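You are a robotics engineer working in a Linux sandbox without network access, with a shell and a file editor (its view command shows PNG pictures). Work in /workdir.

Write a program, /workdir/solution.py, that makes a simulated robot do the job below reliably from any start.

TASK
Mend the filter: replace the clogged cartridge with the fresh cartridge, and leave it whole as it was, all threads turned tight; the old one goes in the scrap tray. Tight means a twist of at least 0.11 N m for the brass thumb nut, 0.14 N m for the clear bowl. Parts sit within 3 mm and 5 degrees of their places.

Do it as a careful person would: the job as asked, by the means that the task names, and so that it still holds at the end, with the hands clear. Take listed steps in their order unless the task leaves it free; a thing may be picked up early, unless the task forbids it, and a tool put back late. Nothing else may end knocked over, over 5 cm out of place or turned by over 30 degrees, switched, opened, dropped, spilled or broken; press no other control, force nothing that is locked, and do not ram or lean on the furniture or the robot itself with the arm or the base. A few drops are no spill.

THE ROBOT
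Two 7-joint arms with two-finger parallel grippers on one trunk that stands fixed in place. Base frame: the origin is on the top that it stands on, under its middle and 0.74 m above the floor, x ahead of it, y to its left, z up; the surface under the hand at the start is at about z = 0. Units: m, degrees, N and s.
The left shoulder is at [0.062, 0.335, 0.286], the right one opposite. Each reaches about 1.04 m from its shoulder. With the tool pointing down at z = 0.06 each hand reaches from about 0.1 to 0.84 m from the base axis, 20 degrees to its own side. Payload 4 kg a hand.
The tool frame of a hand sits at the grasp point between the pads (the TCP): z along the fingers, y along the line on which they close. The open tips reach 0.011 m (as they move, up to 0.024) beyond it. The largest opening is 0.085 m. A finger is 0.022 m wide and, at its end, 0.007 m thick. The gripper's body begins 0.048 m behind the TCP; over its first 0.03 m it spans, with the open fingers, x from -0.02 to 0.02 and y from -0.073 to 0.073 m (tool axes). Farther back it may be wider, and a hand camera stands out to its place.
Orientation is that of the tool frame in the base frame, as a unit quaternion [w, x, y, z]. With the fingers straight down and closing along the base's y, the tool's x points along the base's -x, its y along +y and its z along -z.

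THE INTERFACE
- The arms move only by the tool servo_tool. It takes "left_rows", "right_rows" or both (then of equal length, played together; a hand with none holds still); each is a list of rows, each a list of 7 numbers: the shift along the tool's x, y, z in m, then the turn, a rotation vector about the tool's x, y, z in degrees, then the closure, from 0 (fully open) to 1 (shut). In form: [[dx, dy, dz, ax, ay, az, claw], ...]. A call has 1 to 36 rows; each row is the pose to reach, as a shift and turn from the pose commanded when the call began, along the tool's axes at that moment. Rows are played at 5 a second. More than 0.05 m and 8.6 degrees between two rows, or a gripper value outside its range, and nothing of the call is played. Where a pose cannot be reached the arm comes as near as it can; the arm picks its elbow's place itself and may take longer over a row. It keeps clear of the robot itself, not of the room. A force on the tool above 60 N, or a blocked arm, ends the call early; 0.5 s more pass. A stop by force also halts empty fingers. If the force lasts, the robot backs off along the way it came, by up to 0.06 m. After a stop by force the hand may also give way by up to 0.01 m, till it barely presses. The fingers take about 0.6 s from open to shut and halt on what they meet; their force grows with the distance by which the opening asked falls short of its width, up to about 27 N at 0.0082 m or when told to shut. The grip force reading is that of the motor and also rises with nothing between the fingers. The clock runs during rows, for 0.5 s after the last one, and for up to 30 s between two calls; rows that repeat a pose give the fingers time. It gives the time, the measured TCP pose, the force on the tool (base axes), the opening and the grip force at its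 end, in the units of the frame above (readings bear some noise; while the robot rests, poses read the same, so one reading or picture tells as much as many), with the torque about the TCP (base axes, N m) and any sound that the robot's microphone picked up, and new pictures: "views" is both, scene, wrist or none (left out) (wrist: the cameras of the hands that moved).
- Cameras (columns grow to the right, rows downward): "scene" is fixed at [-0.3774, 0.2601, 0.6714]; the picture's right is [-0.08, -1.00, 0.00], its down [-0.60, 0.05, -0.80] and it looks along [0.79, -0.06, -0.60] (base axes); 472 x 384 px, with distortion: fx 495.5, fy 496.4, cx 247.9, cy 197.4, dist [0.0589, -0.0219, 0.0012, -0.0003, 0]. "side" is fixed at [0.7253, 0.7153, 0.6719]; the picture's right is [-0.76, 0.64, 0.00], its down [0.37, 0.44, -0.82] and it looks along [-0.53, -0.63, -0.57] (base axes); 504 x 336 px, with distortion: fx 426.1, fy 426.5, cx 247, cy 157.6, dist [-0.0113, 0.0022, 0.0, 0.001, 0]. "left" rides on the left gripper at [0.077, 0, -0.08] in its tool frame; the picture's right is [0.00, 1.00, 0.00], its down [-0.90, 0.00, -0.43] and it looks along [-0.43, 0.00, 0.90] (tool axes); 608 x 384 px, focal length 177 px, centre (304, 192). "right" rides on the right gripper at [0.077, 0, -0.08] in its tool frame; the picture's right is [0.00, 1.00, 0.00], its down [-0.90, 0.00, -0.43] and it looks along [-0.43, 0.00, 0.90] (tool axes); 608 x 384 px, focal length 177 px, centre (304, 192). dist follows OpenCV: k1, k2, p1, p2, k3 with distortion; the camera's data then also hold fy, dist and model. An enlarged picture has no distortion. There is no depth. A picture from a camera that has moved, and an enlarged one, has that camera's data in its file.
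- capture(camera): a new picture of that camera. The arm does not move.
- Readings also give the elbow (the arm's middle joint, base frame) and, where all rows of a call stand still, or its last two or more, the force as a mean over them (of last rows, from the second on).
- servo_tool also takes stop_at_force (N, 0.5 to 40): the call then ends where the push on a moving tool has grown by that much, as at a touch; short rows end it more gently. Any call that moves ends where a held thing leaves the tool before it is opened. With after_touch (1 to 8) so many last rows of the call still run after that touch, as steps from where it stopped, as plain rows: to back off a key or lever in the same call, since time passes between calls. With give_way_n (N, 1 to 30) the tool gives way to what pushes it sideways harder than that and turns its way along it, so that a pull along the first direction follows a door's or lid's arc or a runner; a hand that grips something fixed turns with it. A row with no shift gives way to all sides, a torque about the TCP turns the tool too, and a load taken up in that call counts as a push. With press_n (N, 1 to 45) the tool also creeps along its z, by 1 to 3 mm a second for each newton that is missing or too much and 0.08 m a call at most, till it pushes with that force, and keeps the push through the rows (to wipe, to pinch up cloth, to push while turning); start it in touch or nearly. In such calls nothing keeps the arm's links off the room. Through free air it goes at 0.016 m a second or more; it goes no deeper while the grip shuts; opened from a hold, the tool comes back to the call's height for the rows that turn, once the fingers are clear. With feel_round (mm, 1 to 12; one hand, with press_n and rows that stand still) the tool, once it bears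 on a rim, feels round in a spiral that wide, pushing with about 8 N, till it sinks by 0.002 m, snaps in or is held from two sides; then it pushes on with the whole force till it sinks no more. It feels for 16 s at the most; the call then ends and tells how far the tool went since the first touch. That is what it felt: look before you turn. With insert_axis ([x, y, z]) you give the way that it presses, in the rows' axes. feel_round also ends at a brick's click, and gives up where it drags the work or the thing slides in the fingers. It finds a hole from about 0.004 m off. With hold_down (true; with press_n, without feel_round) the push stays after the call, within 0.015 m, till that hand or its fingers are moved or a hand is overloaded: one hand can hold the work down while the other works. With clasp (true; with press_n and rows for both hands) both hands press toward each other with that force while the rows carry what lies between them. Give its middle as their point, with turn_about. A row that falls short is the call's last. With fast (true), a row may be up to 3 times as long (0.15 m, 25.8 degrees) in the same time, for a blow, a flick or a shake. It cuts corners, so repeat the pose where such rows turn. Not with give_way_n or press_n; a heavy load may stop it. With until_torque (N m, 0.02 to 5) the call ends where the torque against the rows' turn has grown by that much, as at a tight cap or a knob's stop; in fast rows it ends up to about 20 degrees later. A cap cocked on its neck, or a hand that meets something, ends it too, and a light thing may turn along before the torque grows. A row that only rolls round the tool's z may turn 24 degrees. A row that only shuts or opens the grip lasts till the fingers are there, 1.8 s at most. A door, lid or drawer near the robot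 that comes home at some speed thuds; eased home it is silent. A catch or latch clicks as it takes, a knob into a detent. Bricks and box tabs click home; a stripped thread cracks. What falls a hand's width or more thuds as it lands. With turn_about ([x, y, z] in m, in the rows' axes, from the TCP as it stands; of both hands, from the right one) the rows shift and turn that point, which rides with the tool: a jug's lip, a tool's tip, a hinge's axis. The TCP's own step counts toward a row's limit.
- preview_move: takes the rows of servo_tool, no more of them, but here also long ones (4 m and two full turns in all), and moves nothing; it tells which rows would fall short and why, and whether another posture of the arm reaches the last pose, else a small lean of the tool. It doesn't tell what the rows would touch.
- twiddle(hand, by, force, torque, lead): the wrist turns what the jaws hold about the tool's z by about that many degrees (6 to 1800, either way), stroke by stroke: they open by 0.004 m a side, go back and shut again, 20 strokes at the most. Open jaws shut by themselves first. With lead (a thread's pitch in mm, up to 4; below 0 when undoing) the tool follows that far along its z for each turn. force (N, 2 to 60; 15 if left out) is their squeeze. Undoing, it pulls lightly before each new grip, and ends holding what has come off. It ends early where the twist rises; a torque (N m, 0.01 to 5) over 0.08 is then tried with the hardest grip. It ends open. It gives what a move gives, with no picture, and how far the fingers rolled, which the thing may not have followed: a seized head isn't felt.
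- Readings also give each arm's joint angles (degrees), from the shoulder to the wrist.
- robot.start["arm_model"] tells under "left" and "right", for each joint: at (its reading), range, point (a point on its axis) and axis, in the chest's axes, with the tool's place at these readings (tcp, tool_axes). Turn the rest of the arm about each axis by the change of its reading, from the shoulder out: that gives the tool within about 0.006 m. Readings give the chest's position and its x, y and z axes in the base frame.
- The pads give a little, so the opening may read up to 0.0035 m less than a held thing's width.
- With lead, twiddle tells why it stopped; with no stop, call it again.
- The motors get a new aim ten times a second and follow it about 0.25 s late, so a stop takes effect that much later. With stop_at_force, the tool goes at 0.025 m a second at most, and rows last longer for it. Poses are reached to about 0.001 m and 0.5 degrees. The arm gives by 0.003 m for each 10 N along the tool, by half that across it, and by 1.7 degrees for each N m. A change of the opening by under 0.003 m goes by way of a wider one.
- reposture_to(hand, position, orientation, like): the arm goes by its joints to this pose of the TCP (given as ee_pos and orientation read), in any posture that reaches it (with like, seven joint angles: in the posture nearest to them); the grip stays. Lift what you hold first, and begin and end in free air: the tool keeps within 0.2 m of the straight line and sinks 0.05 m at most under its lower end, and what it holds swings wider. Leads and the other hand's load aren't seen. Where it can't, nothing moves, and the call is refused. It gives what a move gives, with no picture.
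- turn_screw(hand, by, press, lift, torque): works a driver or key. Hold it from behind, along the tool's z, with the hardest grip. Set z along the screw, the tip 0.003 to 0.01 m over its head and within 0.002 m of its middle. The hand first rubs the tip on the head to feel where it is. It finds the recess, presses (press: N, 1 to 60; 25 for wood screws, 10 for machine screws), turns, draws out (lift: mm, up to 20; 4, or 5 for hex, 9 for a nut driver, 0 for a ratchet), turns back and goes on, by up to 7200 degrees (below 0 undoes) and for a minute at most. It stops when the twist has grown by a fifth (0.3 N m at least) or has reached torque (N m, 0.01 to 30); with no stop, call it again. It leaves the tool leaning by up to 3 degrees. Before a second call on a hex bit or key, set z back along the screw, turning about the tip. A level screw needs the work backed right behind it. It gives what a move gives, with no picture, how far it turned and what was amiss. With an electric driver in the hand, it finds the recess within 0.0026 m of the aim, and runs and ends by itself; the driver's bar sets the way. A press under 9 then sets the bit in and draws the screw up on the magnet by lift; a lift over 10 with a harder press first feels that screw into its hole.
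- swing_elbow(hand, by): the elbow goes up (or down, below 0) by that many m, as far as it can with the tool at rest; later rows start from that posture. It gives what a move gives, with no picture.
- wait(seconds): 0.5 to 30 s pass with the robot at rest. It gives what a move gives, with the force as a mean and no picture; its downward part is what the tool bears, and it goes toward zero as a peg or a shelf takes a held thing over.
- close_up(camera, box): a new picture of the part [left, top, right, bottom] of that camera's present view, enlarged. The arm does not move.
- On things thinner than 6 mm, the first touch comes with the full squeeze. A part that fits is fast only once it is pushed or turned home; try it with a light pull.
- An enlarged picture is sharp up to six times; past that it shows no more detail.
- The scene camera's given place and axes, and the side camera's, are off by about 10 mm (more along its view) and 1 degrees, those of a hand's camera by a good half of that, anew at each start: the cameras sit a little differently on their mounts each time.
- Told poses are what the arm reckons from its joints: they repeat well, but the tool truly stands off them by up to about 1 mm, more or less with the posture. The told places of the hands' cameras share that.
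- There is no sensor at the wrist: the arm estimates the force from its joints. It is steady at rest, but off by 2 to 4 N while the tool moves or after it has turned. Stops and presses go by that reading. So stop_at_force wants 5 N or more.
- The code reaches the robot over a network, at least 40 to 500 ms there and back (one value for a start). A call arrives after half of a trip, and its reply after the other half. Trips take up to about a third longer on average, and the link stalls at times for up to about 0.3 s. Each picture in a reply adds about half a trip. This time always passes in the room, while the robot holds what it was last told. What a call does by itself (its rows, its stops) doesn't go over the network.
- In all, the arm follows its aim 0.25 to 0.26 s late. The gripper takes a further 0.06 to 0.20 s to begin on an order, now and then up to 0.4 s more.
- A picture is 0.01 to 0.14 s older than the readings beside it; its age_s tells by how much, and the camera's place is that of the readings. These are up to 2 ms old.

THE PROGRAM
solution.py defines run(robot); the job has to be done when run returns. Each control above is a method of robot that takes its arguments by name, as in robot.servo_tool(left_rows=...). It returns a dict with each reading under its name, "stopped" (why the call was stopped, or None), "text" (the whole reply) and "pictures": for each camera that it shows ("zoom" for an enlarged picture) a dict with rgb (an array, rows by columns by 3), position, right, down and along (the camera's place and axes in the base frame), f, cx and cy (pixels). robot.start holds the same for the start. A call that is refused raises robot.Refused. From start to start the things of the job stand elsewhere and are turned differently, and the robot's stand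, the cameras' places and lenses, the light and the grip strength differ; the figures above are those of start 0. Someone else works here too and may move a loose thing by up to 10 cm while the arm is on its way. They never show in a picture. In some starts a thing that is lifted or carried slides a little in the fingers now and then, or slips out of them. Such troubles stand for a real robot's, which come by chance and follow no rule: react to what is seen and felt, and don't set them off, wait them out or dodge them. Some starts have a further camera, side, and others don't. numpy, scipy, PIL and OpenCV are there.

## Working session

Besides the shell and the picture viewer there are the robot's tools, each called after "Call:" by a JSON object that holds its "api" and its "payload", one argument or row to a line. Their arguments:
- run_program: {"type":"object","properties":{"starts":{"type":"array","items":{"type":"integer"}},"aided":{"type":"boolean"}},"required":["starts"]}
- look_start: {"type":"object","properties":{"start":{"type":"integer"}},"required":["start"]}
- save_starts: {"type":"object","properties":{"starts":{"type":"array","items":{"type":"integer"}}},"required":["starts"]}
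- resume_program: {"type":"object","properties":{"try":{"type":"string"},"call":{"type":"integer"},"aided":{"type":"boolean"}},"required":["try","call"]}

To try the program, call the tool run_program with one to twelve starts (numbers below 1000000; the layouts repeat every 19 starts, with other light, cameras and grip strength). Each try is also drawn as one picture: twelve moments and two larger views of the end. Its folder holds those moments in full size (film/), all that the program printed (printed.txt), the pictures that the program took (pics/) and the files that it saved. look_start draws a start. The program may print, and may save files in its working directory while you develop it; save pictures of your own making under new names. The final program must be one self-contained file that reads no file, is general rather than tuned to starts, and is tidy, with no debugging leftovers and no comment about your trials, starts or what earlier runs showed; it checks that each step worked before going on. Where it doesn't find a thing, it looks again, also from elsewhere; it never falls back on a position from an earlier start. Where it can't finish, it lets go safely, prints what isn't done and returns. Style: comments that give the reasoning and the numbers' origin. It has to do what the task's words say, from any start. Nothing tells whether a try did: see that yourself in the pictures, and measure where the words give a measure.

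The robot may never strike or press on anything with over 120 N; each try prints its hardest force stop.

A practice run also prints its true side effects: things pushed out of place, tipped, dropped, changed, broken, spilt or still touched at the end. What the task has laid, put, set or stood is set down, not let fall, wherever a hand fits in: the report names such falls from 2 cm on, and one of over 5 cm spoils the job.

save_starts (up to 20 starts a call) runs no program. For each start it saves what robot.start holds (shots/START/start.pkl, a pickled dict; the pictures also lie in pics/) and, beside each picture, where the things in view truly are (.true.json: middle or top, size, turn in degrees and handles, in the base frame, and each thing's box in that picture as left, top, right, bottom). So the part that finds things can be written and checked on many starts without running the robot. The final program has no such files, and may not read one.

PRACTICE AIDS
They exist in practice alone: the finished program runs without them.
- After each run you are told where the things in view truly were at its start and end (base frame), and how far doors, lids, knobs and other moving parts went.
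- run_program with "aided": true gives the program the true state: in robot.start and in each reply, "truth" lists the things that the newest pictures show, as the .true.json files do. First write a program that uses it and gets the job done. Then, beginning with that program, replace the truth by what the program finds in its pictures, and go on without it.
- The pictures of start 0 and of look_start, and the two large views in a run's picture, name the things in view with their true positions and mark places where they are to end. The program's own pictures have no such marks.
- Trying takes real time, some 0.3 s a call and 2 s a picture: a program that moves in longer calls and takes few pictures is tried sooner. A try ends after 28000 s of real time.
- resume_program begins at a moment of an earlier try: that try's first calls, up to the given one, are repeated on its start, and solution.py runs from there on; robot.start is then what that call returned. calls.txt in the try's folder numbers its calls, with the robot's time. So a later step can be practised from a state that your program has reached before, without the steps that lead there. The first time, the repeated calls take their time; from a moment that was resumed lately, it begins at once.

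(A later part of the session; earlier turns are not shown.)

```bash
cd /workdir; ls; wc -l src/*.py; cat dev/build.sh; cat dev/cfg.py; cat dev/stress.py; ls runs 2>/dev/null | tail
```

```text
__pycache__
dev
pics
runs
shots
solution.py
src
start0
  159 src/a_head.py
  243 src/b_vision.py
  158 src/c_bench.py
  260 src/d_arm.py
  677 src/e_job.py
 1497 total
#!/bin/bash
# build.sh [extra harness files...] : final program + harness
cd /workdir; cat src/[a-z]_*.py "$@" > solution.py; python3 -m pyflakes solution.py 2>/dev/null; python3 -m py_compile solution.py && wc -l solution.py
_SALT, _DROPS, _ODDS = 2, 3, [2, 2, 2, 2, 2, 2]

# ---- stress harness: opens the fingers on the way, to practise the recoveries ----
def _hook(spy):
    seed = int(abs(spy.start['pictures']['scene']['f']) * 1000 + np.sum(spy.start['pictures']['scene']['rgb'][::50, ::50])) + _SALT
    rng = np.random.default_rng(seed)
    steps = list(rng.choice(6, _DROPS, replace=False, p=np.array(_ODDS) / np.sum(_ODDS)))
    print('STRESS steps', sorted(int(s) for s in steps))
    travel = Job.travel
    def dropping_travel(self, goal):
        step = 6 - len(self.to_do); arm = self.arm
        if arm.laden and step in steps and length((goal.place - arm.place) * FLAT) > 0.05:
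            steps.remove(step)
            route = self.route(goal, self.bench.room()); top = route.place[0, 2]
            share = rng.uniform(-0.35, 1.0)
            if share < 0:
                arm.rise(top + share / 0.35 * (top - arm.place[2] - 0.01))
            else:
                arm.rise(top); arm.cross(route.select(slice(0, 1 + int(share * 31))), 0.02)
            print('STRESS drop', self.part.name, 'step', step, 'at', np.round(self.held_pose().middle, 3))
            arm.laden = False; arm.claw = float(1 - (self.part.width + 0.003) / WIDEST)
            way = (goal.place - arm.place) * FLAT; way = way / max(length(way), 0.06) * (share > 0) * 0.015 + UP * 0.004
            arm.servo([[*(k * way @ arm.axes), 0, 0, 0] for k in (1, 2, 3, 4)])
            arm.laden = True; arm.open_to(0)
            arm.laden = False
            raise Mishap('stress: still between the fingers')
        travel(self, goal)
    Job.travel = dropping_travel
019_start44
019_start47
019_start49
019_start50
019_start51
019_start52
019_start53
019_start54
019_start55
019_start56
```

```bash
cd /workdir; cat src/a_head.py src/b_vision.py
```

```text
"""Mend the filter: swap the clogged cartridge for the fresh one and close it up tight.

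One arm does the work and sees with its hand camera; the other is moved out of the way.
The order follows from how the filter is built: bowl off, nut off, old cartridge into
the tray, fresh cartridge on the stud, nut on, bowl on.

Every part is round, so one method finds them all, standing, lying or in the fingers: the
outline of a few coloured drums is matched to the pictures. A height map of the bench tells
where there is room for the hand and for parts that are put aside. Each step checks its
result by sight or touch; after a mishap the part is looked for, stood up if it lies, and
the step is done again.

Units are m, degrees and N. Sizes of the parts are those of this kind of filter, measured
in enlarged pictures and by touch; where things stand is always taken from the pictures.
"""
from dataclasses import dataclass
from functools import cached_property
from typing import NamedTuple

import cv2
import numpy as np
from scipy import ndimage
from scipy.optimize import least_squares
from scipy.spatial.transform import Rotation


class Mishap(Exception):
    """A step went wrong in a way that another attempt may put right."""


class Stuck(Exception):
    """The job cannot be taken any further."""


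# ------------------------------------------------------------------ geometry

UP = np.array([0.0, 0.0, 1.0])
FLAT = np.array([1.0, 1.0, 0.0])


def wrap(angle):
    return (angle + 180.0) % 360.0 - 180.0


def level(angle):
    """The horizontal unit vector (or vectors) of that bearing."""
    angle = np.radians(angle)
    return np.stack([np.cos(angle), np.sin(angle), np.zeros_like(angle)], axis=-1)


def bearing(vector):
    return np.degrees(np.arctan2(vector[..., 1], vector[..., 0]))


def length(vector):
    return np.linalg.norm(vector, axis=-1)


def dot(first, second):
    return np.sum(first * second, axis=-1)


def ramp(x, low, high):
    """0 at low, 1 at high, straight in between."""
    return np.clip((x - low) / (high - low), 0, 1)


def combinations(*ranges):
    """Every combination of the values in the ranges, as one flat array for each range."""
    return [grid.ravel() for grid in np.meshgrid(*ranges, indexing="ij")]


# ----------------------------------------------------------------- the parts

class Pose(NamedTuple):
    """Where a round part is: its middle, and its axis from foot to top."""
    middle: np.ndarray
    axis: np.ndarray


class Drum(NamedTuple):
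    """A piece of a part as it looks. low and high run along the axis from the part's middle;
    where they are equal it is an end face, which counts only while it faces up."""
    colour: str
    radius: float
    low: float
    high: float
    weight: float


@dataclass(frozen=True)
class Part:
    name: str
    width: float         # across the place where it is gripped
    height: float
    seat: float          # height of its foot over the table when it is home
    pinch: float         # the point to grip, along the axis from the middle
    ahead: float         # how far beyond the TCP that point is held
    drums: tuple         # weighted so that a good match scores about 0.6
    lead: float = 0.0    # advance of its thread in one turn
    turns: float = 0.0   # from tight to free
    torque: float = 0.0  # N m to tighten it with
    reversible: bool = False

    @property
    def loose_seat(self):
        """Height of its foot when it rests on the filter with no thread engaged."""
        return self.seat + self.lead * self.turns

    def depth(self, axis):
        """How far its lowest point lies under its middle."""
        upright = np.minimum(np.abs(axis[..., 2]), 1.0)
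        return (self.height * upright + self.width * np.sqrt(1 - upright ** 2)) / 2

    def standing(self, foot):
        return Pose(foot + UP * self.height / 2, UP)

    def at_rest(self, pose):
        """A match is good to about 2 mm and 8 degrees. A part that is seen within that of standing
        or lying on the table does stand or lie there."""
        middle, axis = pose
        for resting in (UP, -UP, level(bearing(axis))):
            if axis @ resting > np.cos(np.radians(8)):
                axis = resting
        if middle[2] < self.depth(axis) + 0.002:
            middle = middle * FLAT + UP * self.depth(axis)
        return Pose(middle, axis)


def cartridge(name, pleats):
    """Pleated paper between two like blue caps, 3 mm thick. Held by its upper half, which
    keeps the fingertips above the filter's neck."""
    return Part(name, width=0.034, height=0.052, seat=0.046, pinch=0.012, ahead=0.012, reversible=True,
                drums=(Drum("blue", 0.0166, 0.023, 0.026, 0.4), Drum("blue", 0.0166, -0.026, -0.023, 0.4),
                       Drum("pale", 0.0169, -0.026, 0.026, 0.3), Drum(pleats, 0.0163, -0.023, 0.023, 0.3)))


FRESH = cartridge("fresh cartridge", "grey")
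CLOGGED = cartridge("clogged cartridge", "brown")
# Both torques are about twice what the task asks, so that a weak grip or a coarse torque
# reading still leaves them tight, and no more than where each thread comes to its hard stop.
# The nut is a knurled disc 12 mm thick on a 4 mm collar, which has to point down.
NUT = Part("brass thumb nut", width=0.026, height=0.016, seat=0.098, pinch=0.002, ahead=0.016,
           lead=0.001, turns=6, torque=0.2,
           drums=(Drum("yellow", 0.0128, -0.004, 0.008, 0.6), Drum("yellow", 0.007, -0.008, -0.004, 0.2),
                  Drum("gold", 0.0128, 0.008, 0.008, 0.3), Drum("gold", 0.0128, -0.004, -0.004, 0.3),
                  Drum("dark", 0.0033, 0.008, 0.008, 0.1), Drum("dark", 0.0033, -0.008, -0.008, 0.1)))
# The bowl's glass is only a haze. The black ring round its mouth shows best at its upper edge,
# since its wall mirrors the table.
BOWL = Part("clear bowl", width=0.053, height=0.081, seat=0.046, pinch=0.0095, ahead=0.012,
            lead=0.003, turns=2, torque=0.3,
            drums=(Drum("grey", 0.028, -0.0255, -0.024, 0.5), Drum("grey", 0.028, -0.0405, -0.024, 0.4),
                   Drum("dark", 0.028, -0.0405, -0.024, 0.5), Drum("haze", 0.0265, -0.0405, 0.035, 0.7)))

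HEAD_TOP, HEAD_REACH = 0.046, 0.065  # the filter's black head, and the corners of its plate
NECK_TOP, NECK_RADIUS = 0.060, 0.024
STUD_TOP = 0.110
TRAY_HALF, TRAY_RIM, TRAY_FLOOR, TRAY_WALL = np.array([0.075, 0.055]), 0.040, 0.004, 0.008


# -------------------------------------------------------------------- seeing

# Parts score 0.35 to 0.8. Other things reach about 0.25 somewhere, and 0.1 at a given place.
SEEN, STILL_THERE = 0.3, 0.2


def chroma(rgb):
    """How green and how warm each pixel is. Ratios of the channels hardly change with shade."""
    red, green, blue = np.log(cv2.GaussianBlur(np.float32(rgb), (0, 0), 0.7) + 4).transpose(2, 0, 1)
    return green - (red + blue) / 2, red - blue


def sample(image, pixels, outside=0.0):
    """The image at a two-dimensional array of (column, row) places."""
    return cv2.remap(image, np.float32(pixels), None, cv2.INTER_LINEAR,
                     borderMode=cv2.BORDER_CONSTANT, borderValue=outside)


class Camera:
    """The working hand's camera, with what is learnt about it during the job."""

    def __init__(self, arm):
        self.arm = arm
        self.mount = np.zeros(6)  # its shift and turn (radians) from the told place, in its own axes
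        self.table = None         # the chroma of the green table, which carries the colour cast
        self.first = View(arm.robot.start["pictures"][arm.hand], self), arm.place, arm.axes

    def picture(self):
        return View(self.arm.robot.capture(camera=self.arm.hand)["pictures"][self.arm.hand], self)

    def close_up(self, point, radius):
        """An enlarged picture of what lies within radius of the point."""
        # The camera rides on the tool, so the first picture's geometry serves for aiming.
        view, place, axes = self.first
        point = place + axes @ self.arm.axes.T @ (point - self.arm.place)
        size = np.array(view.rgb.shape[1::-1])
        half = np.clip(radius * view.scale(point), size[1] / 12, size[1] / 2)  # sharp up to six times
        middle = np.clip(view.project(point), half, size - half)
        box = [int(edge) for edge in (*(middle - half), *(middle + half))]
        return View(self.arm.robot.close_up(camera=self.arm.hand, box=box)["pictures"]["zoom"], self)

    def learn_table(self, views):
        green, warm = np.concatenate([chroma(view.rgb) for view in views], axis=1)
        table = green > np.percentile(green, 95) - 0.06  # the one large green thing in view
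        self.table = np.median(green[table]), np.median(warm[table])

    def calibrate(self, views, nut):
        """Learn the mount from views of the nut from all round; returns the nut's middle.

        An error of the mount turns with the hand while the nut stays, which tells them apart.
        The nut is seen to about 0.4 mm; the mount is said to be off by some 5 mm and 0.7 degrees.
        """
        for leeway in (0.008, 0.002):
            fits = [fit(NUT, [view], Pose(nut, UP), (leeway,) * 3) for view in views]
            sights = [(view, view.project(pose.middle)) for view, (score, pose) in zip(views, fits) if score > SEEN]

            def misfit(unknowns):
                self.mount = unknowns[:6]
                middle = np.array([*unknowns[6:], nut[2]])
                errors = [(view.project(middle) - pixel) / view.scale(middle) / 0.0004 for view, pixel in sights]
                return np.hstack([unknowns[:3] / 0.005, unknowns[3:6] / np.radians(0.7), *errors])

            best = least_squares(misfit, [*self.mount, *nut[:2]], x_scale=0.005, loss="soft_l1").x
            agreeing = np.sum(length(misfit(best)[6:].reshape(-1, 2)) < 3)
            nut = np.array([*best[6:], nut[2]])
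        if agreeing < 0.7 * len(views):
            self.mount = np.zeros(6)
            raise Mishap("the views of the nut do not agree")
        return nut


class View:
    """A picture and the place it was taken from."""

    def __init__(self, picture, camera):
        self.picture, self.camera = picture, camera
        self.rgb = np.asarray(picture["rgb"])
        self.told_axes = np.array([picture[name] for name in ("right", "down", "along")]).T

    @property
    def eye(self):
        return self.picture["position"] + self.told_axes @ self.camera.mount[:3]

    @property
    def axes(self):
        return self.told_axes @ Rotation.from_rotvec(self.camera.mount[3:]).as_matrix()

    def project(self, points):
        local = (points - self.eye) @ self.axes
        centre = self.picture["cx"], self.picture["cy"]
        return self.picture["f"] * local[..., :2] / np.maximum(local[..., 2:], 0.01) + centre

    def scale(self, point):
        """Pixels to the metre at that point."""
        return self.picture["f"] / max((point - self.eye) @ self.axes[:, 2], 0.05)

    @cached_property
    def colours(self):
        """For each colour, a map from 0 to 1 of how much each pixel has it.

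        Against the table, brass, the tray and dirty pleats are warmer by 0.5 or more, and the caps
        colder by 0.4 or more. "pale" things lack its green, which the yellow tray does not. Through
        glass it is about 0.05 less green and colder: "haze". "gold" is brass that faces up: the nut's
        side mirrors the table and looks olive. Brass under the lamp is bleached, so glare counts too.
        """
        green, warm = chroma(self.rgb)
        green, warm = green - self.camera.table[0], warm - self.camera.table[1]
        yellow = np.maximum(ramp(warm, 0.1, 0.4), self.rgb[..., :2].min(axis=2) > 235)
        blue = ramp(-warm, 0.08, 0.38)
        pale = ramp(-green, 0, self.camera.table[0])
        maps = {"yellow": yellow,
                "gold": yellow * np.maximum(ramp(warm / 2 - green, 0.2, 0.45), ramp(self.rgb[..., 0], 170.0, 220.0)),
                "blue": blue,
                "pale": np.maximum(pale, blue),
                "brown": pale * yellow,
                "grey": pale * (1 - yellow) * (1 - blue),
                "haze": ramp(-green - np.minimum(warm, 0), 0.01, 0.09),
                "thing": np.maximum.reduce([pale, yellow, blue]),
                "dark": -0.7 * np.log(self.rgb.max(axis=2) + 8.0)}  # a step of 1 is four times darker
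        return {name: np.float32(image) for name, image in maps.items()}

    def shows(self, colour, points, outside=0.0):
        """That colour's map at a two-dimensional array of points in the room."""
        return sample(self.colours[colour], self.project(points), outside)


def outline(view, drum, middles, axes):
    """The drum's silhouette for many poses of its part: two arcs and two straight sides."""
    half = (drum.high - drum.low) / 2
    middles = middles + axes * (drum.high + drum.low) / 2
    sight = view.eye - middles
    rise = np.sum(sight * axes, axis=1, keepdims=True)
    toward = sight - rise * axes + 1e-9
    distance = length(toward)[:, None]
    toward /= distance
    limb = np.arccos(np.minimum(drum.radius / distance, 1.0))  # the wall shows this far round each way
    arc, side = np.arange(14) / 14, np.arange(5) / 5
    # An end whose face shows is bounded by its far arc, the other end by its near arc.
    angles = np.hstack([limb + 2 * arc * (np.pi * (rise > half) - limb), np.tile(-limb, len(side)),
                        -limb - 2 * arc * (np.pi * (rise < -half) - limb), np.tile(limb, len(side))])[..., None]
    heights = half * np.hstack([np.ones_like(arc), 1 - 2 * side, -np.ones_like(arc), 2 * side - 1])[:, None]
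    spokes = np.cos(angles) * toward[:, None] + np.sin(angles) * np.cross(axes, toward)[:, None]
    return view.project(middles[:, None] + heights * axes[:, None] + drum.radius * spokes)


def matcher(part, views, near, grain):
    """A function that scores poses near a point: how much more of each drum's colour lies just
    inside its outline than just outside. grain is how far to each side it looks, in m."""
    layers = []
    for view in views:
        step = max(grain * view.scale(near), 0.8)
        maps = {colour: cv2.GaussianBlur(view.colours[colour], (0, 0), step / 2)
                for colour in {drum.colour for drum in part.drums}}
        layers += [(view, drum, maps[drum.colour], step) for drum in part.drums]

    def match(middles, axes):
        middles, axes = np.atleast_2d(middles, axes)
        total = np.zeros(len(middles))
        for view, drum, image, step in layers:
            corners = outline(view, drum, middles, axes)
            sides = np.roll(corners, -1, axis=1) - corners
            sizes = length(sides) + 1e-9
            points = corners + sides / 2
            out = sides[..., ::-1] * [step, -step] / sizes[..., None]
            out *= np.sign(np.sum(out * (points - points.mean(axis=1, keepdims=True)), axis=2, keepdims=True))
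            contrast = np.nan_to_num(sample(image, points - out, np.nan) - sample(image, points + out, np.nan))
            share = drum.high > drum.low or ramp(np.sign(drum.high) * axes[:, 2], 0.8, 0.95)
            total += share * drum.weight * np.average(np.clip(contrast, -1, 1), axis=1, weights=sizes)
        return total / len(views)

    return match


def fit(part, views, guess, shift, turn=(0, 0, 0), frame=np.eye(3), grains=(0.004, 0.0015, 0.0007)):
    """The best (score, pose) near a guess that may be off by about shift and turn along and
    about the frame's axes. Poses are drawn round the best so far, from coarse grain to fine."""
    random = np.random.default_rng(0)
    leeway = np.array([*shift, *np.radians(turn)])
    mean, spread = np.zeros(6), np.eye(6)

    def poses(steps):
        steps = steps * leeway
        turns = Rotation.from_rotvec(steps[..., 3:] @ frame.T)
        return Pose(guess.middle + steps[..., :3] @ frame.T, turns.as_matrix() @ guess.axis)

    for grain in grains:
        match = matcher(part, views, guess.middle, grain)
        for _ in range(4):
            steps = random.multivariate_normal(mean, spread, 160) * (leeway > 0)
            # The slight pull toward the guess settles what the pictures leave open.
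            best = steps[np.argsort(0.002 * np.sum(steps ** 2, axis=1) - match(*poses(steps)))[:16]]
            spread = 0.8 * (best - mean).T @ (best - mean) / len(best) + 0.2 * spread
            mean = best.mean(axis=0)
    return float(match(*poses(mean))[0]), poses(mean)


RESTING_AXES = np.vstack([UP, -UP, level(np.arange(0, 360, 30))])


def guesses(part, views, floors, count, axes=RESTING_AXES):
    """The best few (score, pose), well apart, for a part that rests on one of the floor points."""
    if not len(floors):
        return []
    floor, axis = combinations(np.arange(len(floors)), np.arange(len(axes)))
    axes = axes[axis]
    middles = floors[floor] + np.outer(part.depth(axes), UP)
    match = matcher(part, views, np.median(middles, axis=0), 0.005)
    scores = np.hstack([match(middles[i:i + 2000], axes[i:i + 2000]) for i in range(0, len(axes), 2000)])
    found = []
    while len(found) < count and scores.max() > 0:
        best = scores.argmax()
        found.append((scores[best], Pose(middles[best], axes[best])))
        scores[length(middles - middles[best]) < part.width] = 0
    return found


def locate(part, views, guess, others):
    """The best (score, pose) for a part that rests near a guess, whichever way round, and not
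    where other parts are."""
    steps = np.linspace(-1, 1, 17) * max(part.height * 0.8, 0.015)
    floors = guess.middle - UP * part.depth(guess.axis) + np.column_stack(combinations(steps, steps, [0, 0.01]))
    for other in others:
        floors = floors[length(floors + UP * part.width / 2 - other.middle) > 0.025]
    starts = [start for axes in np.split(RESTING_AXES, [1, 2, 5, 8, 11])  # either end up, and lying four ways
              for _, start in guesses(part, views, floors, 1, axes)]
    fits = [fit(part, views, start, (0.003, 0.003, 0.003), (tilt, tilt, 12))  # flat, or propped on something
            for start in starts for tilt in (1, 12)]
    # Taken for the right way up, an upside-down nut would have its collar in the table.
    fits = [(score, pose) for score, pose in fits if pose.middle[2] > part.depth(pose.axis) - 0.0035]
    score, (middle, axis) = max(fits, key=lambda found: found[0], default=(0, guess))
    return score, part.at_rest(Pose(middle, -axis if part.reversible and axis[2] < 0 else axis))


def which_cartridge(views, pose):
    """The two have like caps, so they are told apart by the pleats that face the camera."""
    warmth = []
    for view in views:
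        toward = np.cross(np.cross(pose.axis, view.eye - pose.middle), pose.axis)
        pleats = pose.middle + toward / length(toward) * FRESH.width / 2 + np.outer([-0.012, 0, 0.012], pose.axis)
        warmth.append(view.shows("yellow", pleats[None]).mean())
    return CLOGGED if np.median(warmth) > 0.5 else FRESH
```

```bash
cd /workdir; cat src/c_bench.py src/d_arm.py
```

```text
# ----------------------------------------------------------------- the bench

CELL = 0.005
CORNER = np.array([-0.3, -0.7, 0.0])  # the map covers all that the arms can reach of the table
GRID = CORNER + CELL * np.moveaxis(np.mgrid[:230, :280, :1], 0, -1)[:, :, 0]
TALLEST = 0.27  # the leaflet; only walls and the robot itself are taller
LEVELS = np.arange(0, TALLEST + 0.04, CELL)


def hull(cells):
    cells = np.uint8(cells)
    return cv2.fillConvexPoly(cells, cv2.convexHull(cv2.findNonZero(cells)), 1) > 0


class Tray(NamedTuple):
    middle: np.ndarray
    yaw: float

    def inset(self, points):
        """How far inside the tray's outer edge the points lie, seen from above."""
        local = (points - self.middle) @ level(np.array([self.yaw, self.yaw + 90])).T
        return np.min(TRAY_HALF - np.abs(local), axis=-1)


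def find_nut(views):
    """Where the nut stands on the filter, roughly: the place on which most views agree. Each is
    searched on its own, since they may differ by 30 mm till the camera is calibrated."""
    seats, sights = GRID + UP * NUT.seat, []
    for view in views:
        yellow = view.shows("yellow", seats + UP * NUT.height) > 0.5
        sights += guesses(NUT, [view], seats[yellow], 4, UP[None])
    if not sights:
        raise Mishap("nothing of brass is to be seen")
    scores, places = np.array([score for score, _ in sights]), np.array([pose.middle for _, pose in sights])
    support = (length(places - places[:, None]) < 0.03) * scores ** 3  # one good match outweighs several poor ones
    return np.average(places, axis=0, weights=support[support.sum(axis=1).argmax()])


def find_tray(views):
    """The rectangle of the tray's size that looks yellow from its floor up to its rim, or None."""
    yellow = np.mean([view.shows("yellow", GRID + UP * TRAY_RIM) * view.shows("yellow", GRID + UP * 0.01)
                      for view in views], axis=0)
    patch = GRID[:51, :51] - GRID[25, 25]
    best, tray = 0.4, None  # the fingers and their load may hide half of it
    for yaw in range(0, 180, 5):
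        # Blur spreads the yellow by about 4 mm, so the pattern's edge is soft and lies that far out.
        inset = Tray(np.zeros(3), yaw).inset(patch) + 0.004
        pattern = np.clip(inset / 0.015, -1, 1) * (inset > -0.02)
        scores = cv2.filter2D(yellow, -1, pattern / pattern[pattern > 0].sum())
        if scores.max() > best:
            best, tray = scores.max(), Tray(GRID.reshape(-1, 3)[scores.argmax()], yaw)
    return tray


class Bench:
    """What is known to stand on the table."""

    def __init__(self, own_base, other_base):
        self.bases = (own_base, TALLEST), (other_base, np.inf)  # there is no way over the other arm
        self.filter = None    # the foot of its axis
        self.tray = None
        self.parts = {}       # the pose of each part that is neither held nor lost
        self.bad_spots = []   # places that proved not to be bare
        self.sightings = np.zeros((len(LEVELS), *GRID.shape[:2]), np.uint8)

    def carve(self, view):
        """Wherever bare table is seen, the whole line of sight to it is empty."""
        bare = cv2.erode(np.float32(view.colours["thing"] < 0.35), np.ones((2, 2)))
        for count, z in zip(self.sightings, LEVELS):
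            count += sample(bare, view.project(GRID + UP * z)) > 0.9

    def carved_heights(self):
        # Two sightings, since pale things may mirror the green in one view. A gap under 35 mm
        # (seven levels) does not count as room: the table also shows beneath the hoses.
        empty = ndimage.minimum_filter1d(self.sightings >= 2, 7, axis=0, origin=-3)
        empty[LEVELS >= TALLEST] = True
        return np.float32(LEVELS[empty.argmax(axis=0)])

    @cached_property
    def table(self):
        """The cells that are on the table: all within the outline of its bare top."""
        patches, _ = ndimage.label(ndimage.binary_opening(self.carved_heights() == 0, iterations=4))
        return hull(patches == np.bincount(patches[patches > 0]).argmax())

    @cached_property
    def walls(self):
        """A wall may stand at any edge of the table but the front one, which is nearest the robot."""
        edge = GRID[~self.table][length(GRID[~self.table]).argmin()]
        front = np.rint(0.2 * edge[:2] / max(length(edge), CELL) / CELL)
        return ~hull(self.table | ndimage.shift(ndimage.binary_erosion(self.table, iterations=12), front, order=0))

    @cached_property
    def height_limit(self):
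        """Carving overrates whatever hides the table behind it; this bounds it near the filter.
        The leaflet leans away from the filter, rising 1.9 for each 1 of its depth."""
        spokes, distance = GRID - self.filter, length(GRID - self.filter)
        taken = np.float32((self.carved_heights() > 0) & (distance > NECK_RADIUS))
        hidden = np.mean([sample(taken, (self.filter + share * spokes - CORNER)[..., 1::-1] / CELL)
                          for share in np.linspace(0, 1, 60)], axis=0)
        return np.select([distance < HEAD_REACH, distance < 0.3], [HEAD_TOP, 1.9 * hidden * distance], TALLEST)

    def footprint(self, part, margin):
        middle, axis = self.parts[part]
        lean = length(axis * FLAT)
        along, across = np.abs((GRID - middle) @ level(bearing(axis) + np.array([0, 90])).T).transpose(2, 0, 1)
        beyond = np.maximum(along - lean * part.height / 2, 0)
        radius = part.width / 2
        return np.hypot(beyond / (radius * abs(axis[2]) + margin), across / (radius + margin)) < 1

    def heights(self, without=None):
        """The height of what stands on each cell, leaving out the part that the hand is after."""
        heights = np.minimum(self.carved_heights(), self.height_limit)
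        if without in self.parts:
            heights[self.footprint(without, 0.008) & (heights > 0.03)] = 0  # hoses are lower, and stay
        inset, from_axis = self.tray.inset(GRID), length(GRID - self.filter)
        heights[inset > -0.012] = 0
        known = [(inset > -CELL, np.where(inset > TRAY_WALL + CELL, 0, TRAY_RIM)),
                 (from_axis < NECK_RADIUS, NECK_TOP), (from_axis < CELL, STUD_TOP), (self.walls, np.inf),
                 (length(GRID - [0.01, 0, 0]) < 0.05, 0.11)]  # the foot of the robot's post
        known += [((length(GRID - base) < 0.065) & (heights > 0), height) for base, height in self.bases]
        known += [(length(GRID - spot) < 0.03, HEAD_TOP) for spot in self.bad_spots]
        known += [(self.footprint(part, 0.002), pose.middle[2] + part.depth(pose.axis))
                  for part, pose in self.parts.items() if part is not without]
        for cells, height in known:
            heights = np.maximum(heights, np.where(cells, height, 0))
        return heights

    def room(self, without=None):
        """A function that gives, for points, the level distance to the nearest thing as high."""
        heights = self.heights(without)
        distances = np.array([cv2.distanceTransform(np.uint8(heights <= z + CELL / 2), cv2.DIST_L2, 5)
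                              - cv2.distanceTransform(np.uint8(heights > z + CELL / 2), cv2.DIST_L2, 5)
                              for z in LEVELS])

        def distance(points):
            cells = np.clip(np.rint((points - CORNER) / CELL).astype(int), 0, np.roll(distances.shape, -1) - 1)
            return CELL * (distances[cells[..., 2], cells[..., 0], cells[..., 1]] - 0.5)

        return distance

    def is_on_filter(self, part):
        pose = self.parts.get(part)
        return pose is not None and length(pose.middle * FLAT - self.filter) < 0.003 and pose.axis[2] > 0.99

    def floors(self, views):
        """Three sets of points on which a stray part may rest: wherever the views show something
        unknown on the table, anywhere in the tray, and at any height on the filter."""
        vacant = self.table & (self.heights() < 0.1)
        for part in self.parts:
            vacant &= ~self.footprint(part, CELL)
        taken = np.mean([view.shows("thing", GRID + UP * 0.012, 0.4) for view in views], axis=0) > 0.45
        inset = self.tray.inset(GRID)
        on_table = GRID[vacant & ndimage.binary_dilation(taken) & (inset < -0.01)][::2]
        in_tray = GRID[vacant & (inset > 0.02)][::2] + UP * TRAY_FLOOR
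        on_filter = GRID[length(GRID - self.filter) < 0.035][::2]
        return on_table, in_tray, np.vstack([on_filter + UP * z for z in (HEAD_TOP, NECK_TOP, NUT.loose_seat)])


# ------------------------------------------------------------------- the arm

WIDEST = 0.085
UPPER_ARM, FOREARM = 0.421, 0.314  # by the arm model
HAND = 0.31                  # from the wrist's centre to the TCP, likewise
REACH = 0.255, 0.715         # of that centre from the shoulder, a little inside the elbow's range
MOST_ROLL = 135              # of the last joint's 175; the rest is for when the elbow swings
MOST_BEND = 110              # of the wrist's 118
STIFFNESS = 2200             # N/m along the fingers, with the give of the pads
MOST_PITCH = 50              # at 55 to its side, the camera meets the table
ALOFT = 0.34                 # at this height the fingers pass over all that is on the table
GUARD = 10                   # N: well above the 4 N by which the force reading wanders


class Stance(NamedTuple):
    """A pose of the tool (or an array of them) in which the fingers close along a level line.
    heading is the bearing of the camera's side; pitch swings the fingertips toward that side."""
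    place: np.ndarray
    heading: float
    pitch: float = 0.0

    @property
    def axes(self):
        angles = np.stack(np.broadcast_arrays(self.heading, 180.0, self.pitch), axis=-1)
        return Rotation.from_euler("ZXY", angles, degrees=True).as_matrix()

    @property
    def wrist(self):
        return self.backed(HAND).place

    def moved(self, shift):
        return self._replace(place=self.place + shift)

    def backed(self, distance):
        return self.moved(-distance * self.axes[..., 2])

    def resembles(self, other):
        return ((length(self.place - other.place) < 0.06) & (np.abs(self.pitch - other.pitch) < 8)
                & (np.abs(wrap(self.heading - other.heading)) < 25))

    def select(self, index):
        return Stance(*(field[index] for field in self))

    def then(self, *stances):
        return Stance(*(np.concatenate([field, more]) for field, *more in zip(self, *stances)))


def tip_reach(opening):
    """How far the fingertips reach past the TCP: 24 mm shut, 11 mm open, on an arc between."""
    return 0.024 - 0.013 * (opening / WIDEST) ** 2


def tip_depth(opening, pitch):
    """How far under the TCP the lowest corner of a fingertip is; a finger is 22 mm wide."""
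    return tip_reach(opening) * np.cos(np.radians(pitch)) + 0.011 * np.abs(np.sin(np.radians(pitch)))


def hand_balls(opening):
    """The hand and wrist as balls: x, y, z in the tool frame, and radius."""
    pad, tip = opening / 2, tip_reach(opening)
    half = [(x, pad + 0.003, tip - 0.004, 0.004) for x in (-0.007, 0, 0.007)]               # fingertip
    half += [(x, pad + 0.007, z, 0.007) for x in (-0.005, 0.005) for z in (0.004, -0.008)]  # finger
    half += [(0, pad + 0.015, -0.035, 0.018), (0, 0.05, -0.068, 0.022)]                     # its links
    half += [(0.082, 0.01, -0.098, 0.02), (0.055, 0.025, -0.165, 0.025)]                    # camera, housing
    middle = [(0, 0, -0.07, 0.022)] + [(0, 0, z, 0.047) for z in np.linspace(-0.125, -HAND, 5)]
    return np.vstack([half, np.array(half) * [1, -1, 1, 1], middle])


def load_balls(part, hold):
    """A held part as small balls round its two ends and its waist."""
    radius = 0.006
    across = np.cross(hold.axis, [0, 1, 0])
    spokes = np.vstack([np.zeros(3), level(np.arange(0, 360, 45))[:, :2] @ [across, [0, 1, 0]]])
    return np.array([[*(hold.middle + end * (part.height / 2 - radius) * hold.axis
                        + (part.width / 2 - radius) * spoke), radius] for end in (-1, 0, 1) for spoke in spokes])


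def clearance(room, stance, balls):
    """The least level gap between the balls and anything as high as their undersides."""
    centres = stance.place[..., None, :] + balls[:, :3] @ np.swapaxes(stance.axes, -1, -2)
    return np.min(room(centres - np.outer(balls[:, 3], UP)) - balls[:, 3], axis=-1)


class Arm:
    def __init__(self, robot, hand):
        self.robot, self.hand, self.reply = robot, hand, robot.start
        self.side = 1 if hand == "left" else -1
        self.shoulder = np.array([0.06, 0.33 * self.side, 0.286])
        self.claw = 0.0
        self.laden = False

    def reading(self, name):
        return np.array(self.reply[f"{self.hand}_{name}"])

    @property
    def place(self):
        return self.reading("ee_pos")

    @property
    def axes(self):
        return Rotation.from_quat(np.roll(self.reading("orientation"), -1)).as_matrix()

    @property
    def stance(self):
        _, closing, fingers = self.axes.T
        heading = bearing(closing) + 90
        return Stance(self.place, heading, np.degrees(np.arctan2(fingers @ level(heading), -fingers[2])))

    def azimuth(self, place):
        return bearing(place - self.shoulder)

    def roll(self, stance):
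        """The last joint is in the middle of its range when the camera faces away from the shoulder."""
        return wrap(stance.heading - self.azimuth(stance.wrist))

    def rolled(self, place, roll, pitch=0.0):
        return Stance(place, self.azimuth(place) + roll, pitch)

    def elbow(self, stance, swing=0.0):
        """Where the elbow is when it has swung that far from its highest place."""
        line = stance.wrist - self.shoulder
        span = length(line)[..., None]
        along = (UPPER_ARM ** 2 - FOREARM ** 2 + span ** 2) / (2 * span)
        side = level(bearing(line) + 90)
        out = np.cos(np.radians(swing)) * np.cross(line / span, side) + np.sin(np.radians(swing)) * side
        return self.shoulder + along * line / span + np.sqrt(np.maximum(UPPER_ARM ** 2 - along ** 2, 0)) * out

    def reaches(self, stance):
        """Whether the stance suits the usual posture: the elbow ahead of the shoulder and the
        wrist bent down. Past either, the arm flips into postures that leave it no room to turn."""
        line, elbow = stance.wrist - self.shoulder, self.elbow(stance)
        forearm = (stance.wrist - elbow) / FOREARM
        underside = np.cross(level(bearing(line) + 90), forearm)
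        x, y, z = (dot(forearm, stance.axes[..., i]) for i in range(3))  # these give the last two joints
        return ((length(line * FLAT) > REACH[0]) & (length(line) < REACH[1])
                & (dot(elbow - self.shoulder, level(bearing(line))) > 0.01) & (dot(underside, stance.axes[..., 2]) > 0.15)
                & (z > np.cos(np.radians(MOST_BEND))) & (np.abs(np.degrees(np.arctan2(y, x))) < MOST_ROLL + 10)
                & (np.abs(self.roll(stance)) < MOST_ROLL + 10))

    def sweep(self, goal):
        """Stances from here to the goal with the wrist on a curve round the shoulder, which
        avoids both the zone next to the shoulder and the ends of the last joint's range."""
        here = self.stance
        roll, joint = self.roll(here), -self.side * self.reading("joint angles")[6]
        if abs(roll) > 150:  # near a half turn only the joint tells which way round the hand is
            roll = joint + wrap(roll - joint)
        ends = [[length((s.wrist - self.shoulder) * FLAT), self.azimuth(s.wrist), s.place[2], r, s.pitch]
                for s, r in ((here, roll), (goal, self.roll(goal)))]
        radius, azimuth, z, roll, even = np.linspace(*ends, 32).T  # with a few more, they fit in one call
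        wrist, heading = self.shoulder * FLAT + radius[:, None] * level(azimuth), azimuth + roll
        # A leaning hand cannot roll past every heading; then it hangs straight in between.
        hanging = np.interp(np.linspace(0, 3, len(z)), range(4), [here.pitch, 0, 0, goal.pitch])
        for pitch in (even, hanging):
            overhang = HAND * np.sin(np.radians(pitch))[:, None] * level(heading)
            path = Stance(wrist + overhang + np.outer(z, UP), heading, pitch)
            if self.reaches(path)[4:-4].all():
                break
        return path

    def spaced(self, path, step):
        """The way from here along a path, cut into even rows of at most step and 8 degrees."""
        points = np.vstack([np.hstack(self.stance), np.column_stack([np.atleast_2d(path.place), *path[1:]])])
        points[:, 3] = np.unwrap(points[:, 3], period=360)
        change = np.diff(points, axis=0)
        effort = np.cumsum([0, *np.maximum(length(change[:, :3]) / step, length(change[:, 3:]) / 8) + 1e-6])
        marks = np.linspace(0, effort[-1], int(effort[-1]) + 2)[1:]
        points = np.column_stack([np.interp(marks, effort, column) for column in points.T])
        return Stance(points[:, :3], points[:, 3], points[:, 4])

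    def rows(self, path):
        """A path as shifts and turns from the present pose, with no jump at a half turn."""
        turns = Rotation.from_matrix(self.axes.T @ path.axes).as_rotvec(degrees=True)
        for before, turn in zip(turns, turns[1:]):
            if length(turn - before) > 180:
                turn *= 1 - 360 / length(turn)
        return np.hstack([(path.place - self.place) @ self.axes, turns])

    def order(self, rows):
        return {f"{self.hand}_rows": [[*map(float, row), self.claw] for row in rows]}

    def can_follow(self, path):
        return "every row is in reach" in self.robot.preview_move(**self.order(self.rows(path)))["text"]

    def servo(self, rows, **options):
        """Play rows of shifts and turns; returns why they were stopped, if they were."""
        self.reply = self.robot.servo_tool(**self.order(rows), **options)
        # The thinnest way to hold any part is the nut's 12 mm disc.
        if self.laden and ("left the tool" in self.reply["text"] or self.reading("opening") < 0.008):
            self.laden = False
            raise Mishap("it slipped out of the fingers")
        return self.reply["stopped"]

    def follow(self, path, step=0.03, **options):
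        """Move along a path, or straight to a stance; returns why it was stopped, if it was."""
        path = self.spaced(path, step)
        for first in range(0, len(path.place), 36):
            leg = path.select(slice(first, first + 36))
            if self.servo(self.rows(leg), **options):
                return self.reply["stopped"]
            if length(self.place - leg.place[-1]) > 0.008 or abs(wrap(self.stance.heading - leg.heading[-1])) > 4:
                raise Mishap("the arm fell short of its aim")
        return None

    def move(self, path, step=0.03, **options):
        """Like follow, where nothing should be in the way."""
        if self.follow(path, step, **options):
            raise Mishap(f"the hand was stopped on its way ({self.reply['stopped']})")

    def creep(self, stance):
        self.move(stance, 0.005, stop_at_force=GUARD)

    def cross(self, path, step=0.03):
        """Move a long way. Left to itself the elbow drifts sideways by up to 3 degrees a row,
        and a wall may be near, so it is set up again every few rows."""
        path = self.spaced(path, step)
        for leg in np.array_split(np.arange(len(path.place)), len(path.place) // 6 + 1):
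            self.raise_elbow()
            self.move(path.select(leg), step)
        self.raise_elbow()

    def raise_elbow(self):
        if length(self.reading("elbow") - self.elbow(self.stance)) > 0.085:  # the swing ends some 0.07 short
            self.reply = self.robot.swing_elbow(hand=self.hand, by=0.3)

    def rise(self, height):
        """Go straight up. The higher the wrist, the less the hand can lean; it straightens as it must."""
        if height > self.place[2] + 0.005:
            top = self.stance.moved(UP * (height - self.place[2]))
            tops = [top._replace(pitch=pitch) for pitch in np.linspace(top.pitch, 0, 7)]
            self.move(next(filter(self.reaches, tops), top), 0.02)

    def open_to(self, width):
        self.claw = float(np.clip(1 - width / WIDEST, 0, 1))
        self.servo([np.zeros(6)])

    def nudge(self, distance):
        """Shift the aim along the fingers; returns how far the tool followed."""
        before = self.place
        self.servo([[0, 0, distance, 0, 0, 0]])
        return length(self.place - before)

    def press(self, force, **options):
        """Push along the fingers till the tool sinks no more, then take the strain off the arm.
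        Returns the height that it sank to."""
        for _ in range(4):
            before = self.place
            self.servo(np.zeros((6, 6)), press_n=force, **options)
            if length(self.place - before) < 0.012:  # through free air these rows go 20 mm or more
                break
        lowest, strain = self.place[2], np.clip(-self.reading("force") @ self.axes[:, 2], 0, force)
        self.nudge(-0.8 * strain / STIFFNESS)
        return lowest

    def spin(self, angle, lead=0.0, about=np.zeros(3), **options):
        """Roll about a line along the fingers, clockwise from above, advancing by lead a turn.
        Faster than 11 degrees a row, the last joint lags and the elbow swings out to help."""
        turns = np.outer(np.linspace(0, angle, int(abs(angle) / 11) + 2)[1:], UP)
        shifts = about - Rotation.from_rotvec(turns, degrees=True).as_matrix() @ about + turns * lead / 360
        return self.servo(np.hstack([shifts, turns]), **options)
```

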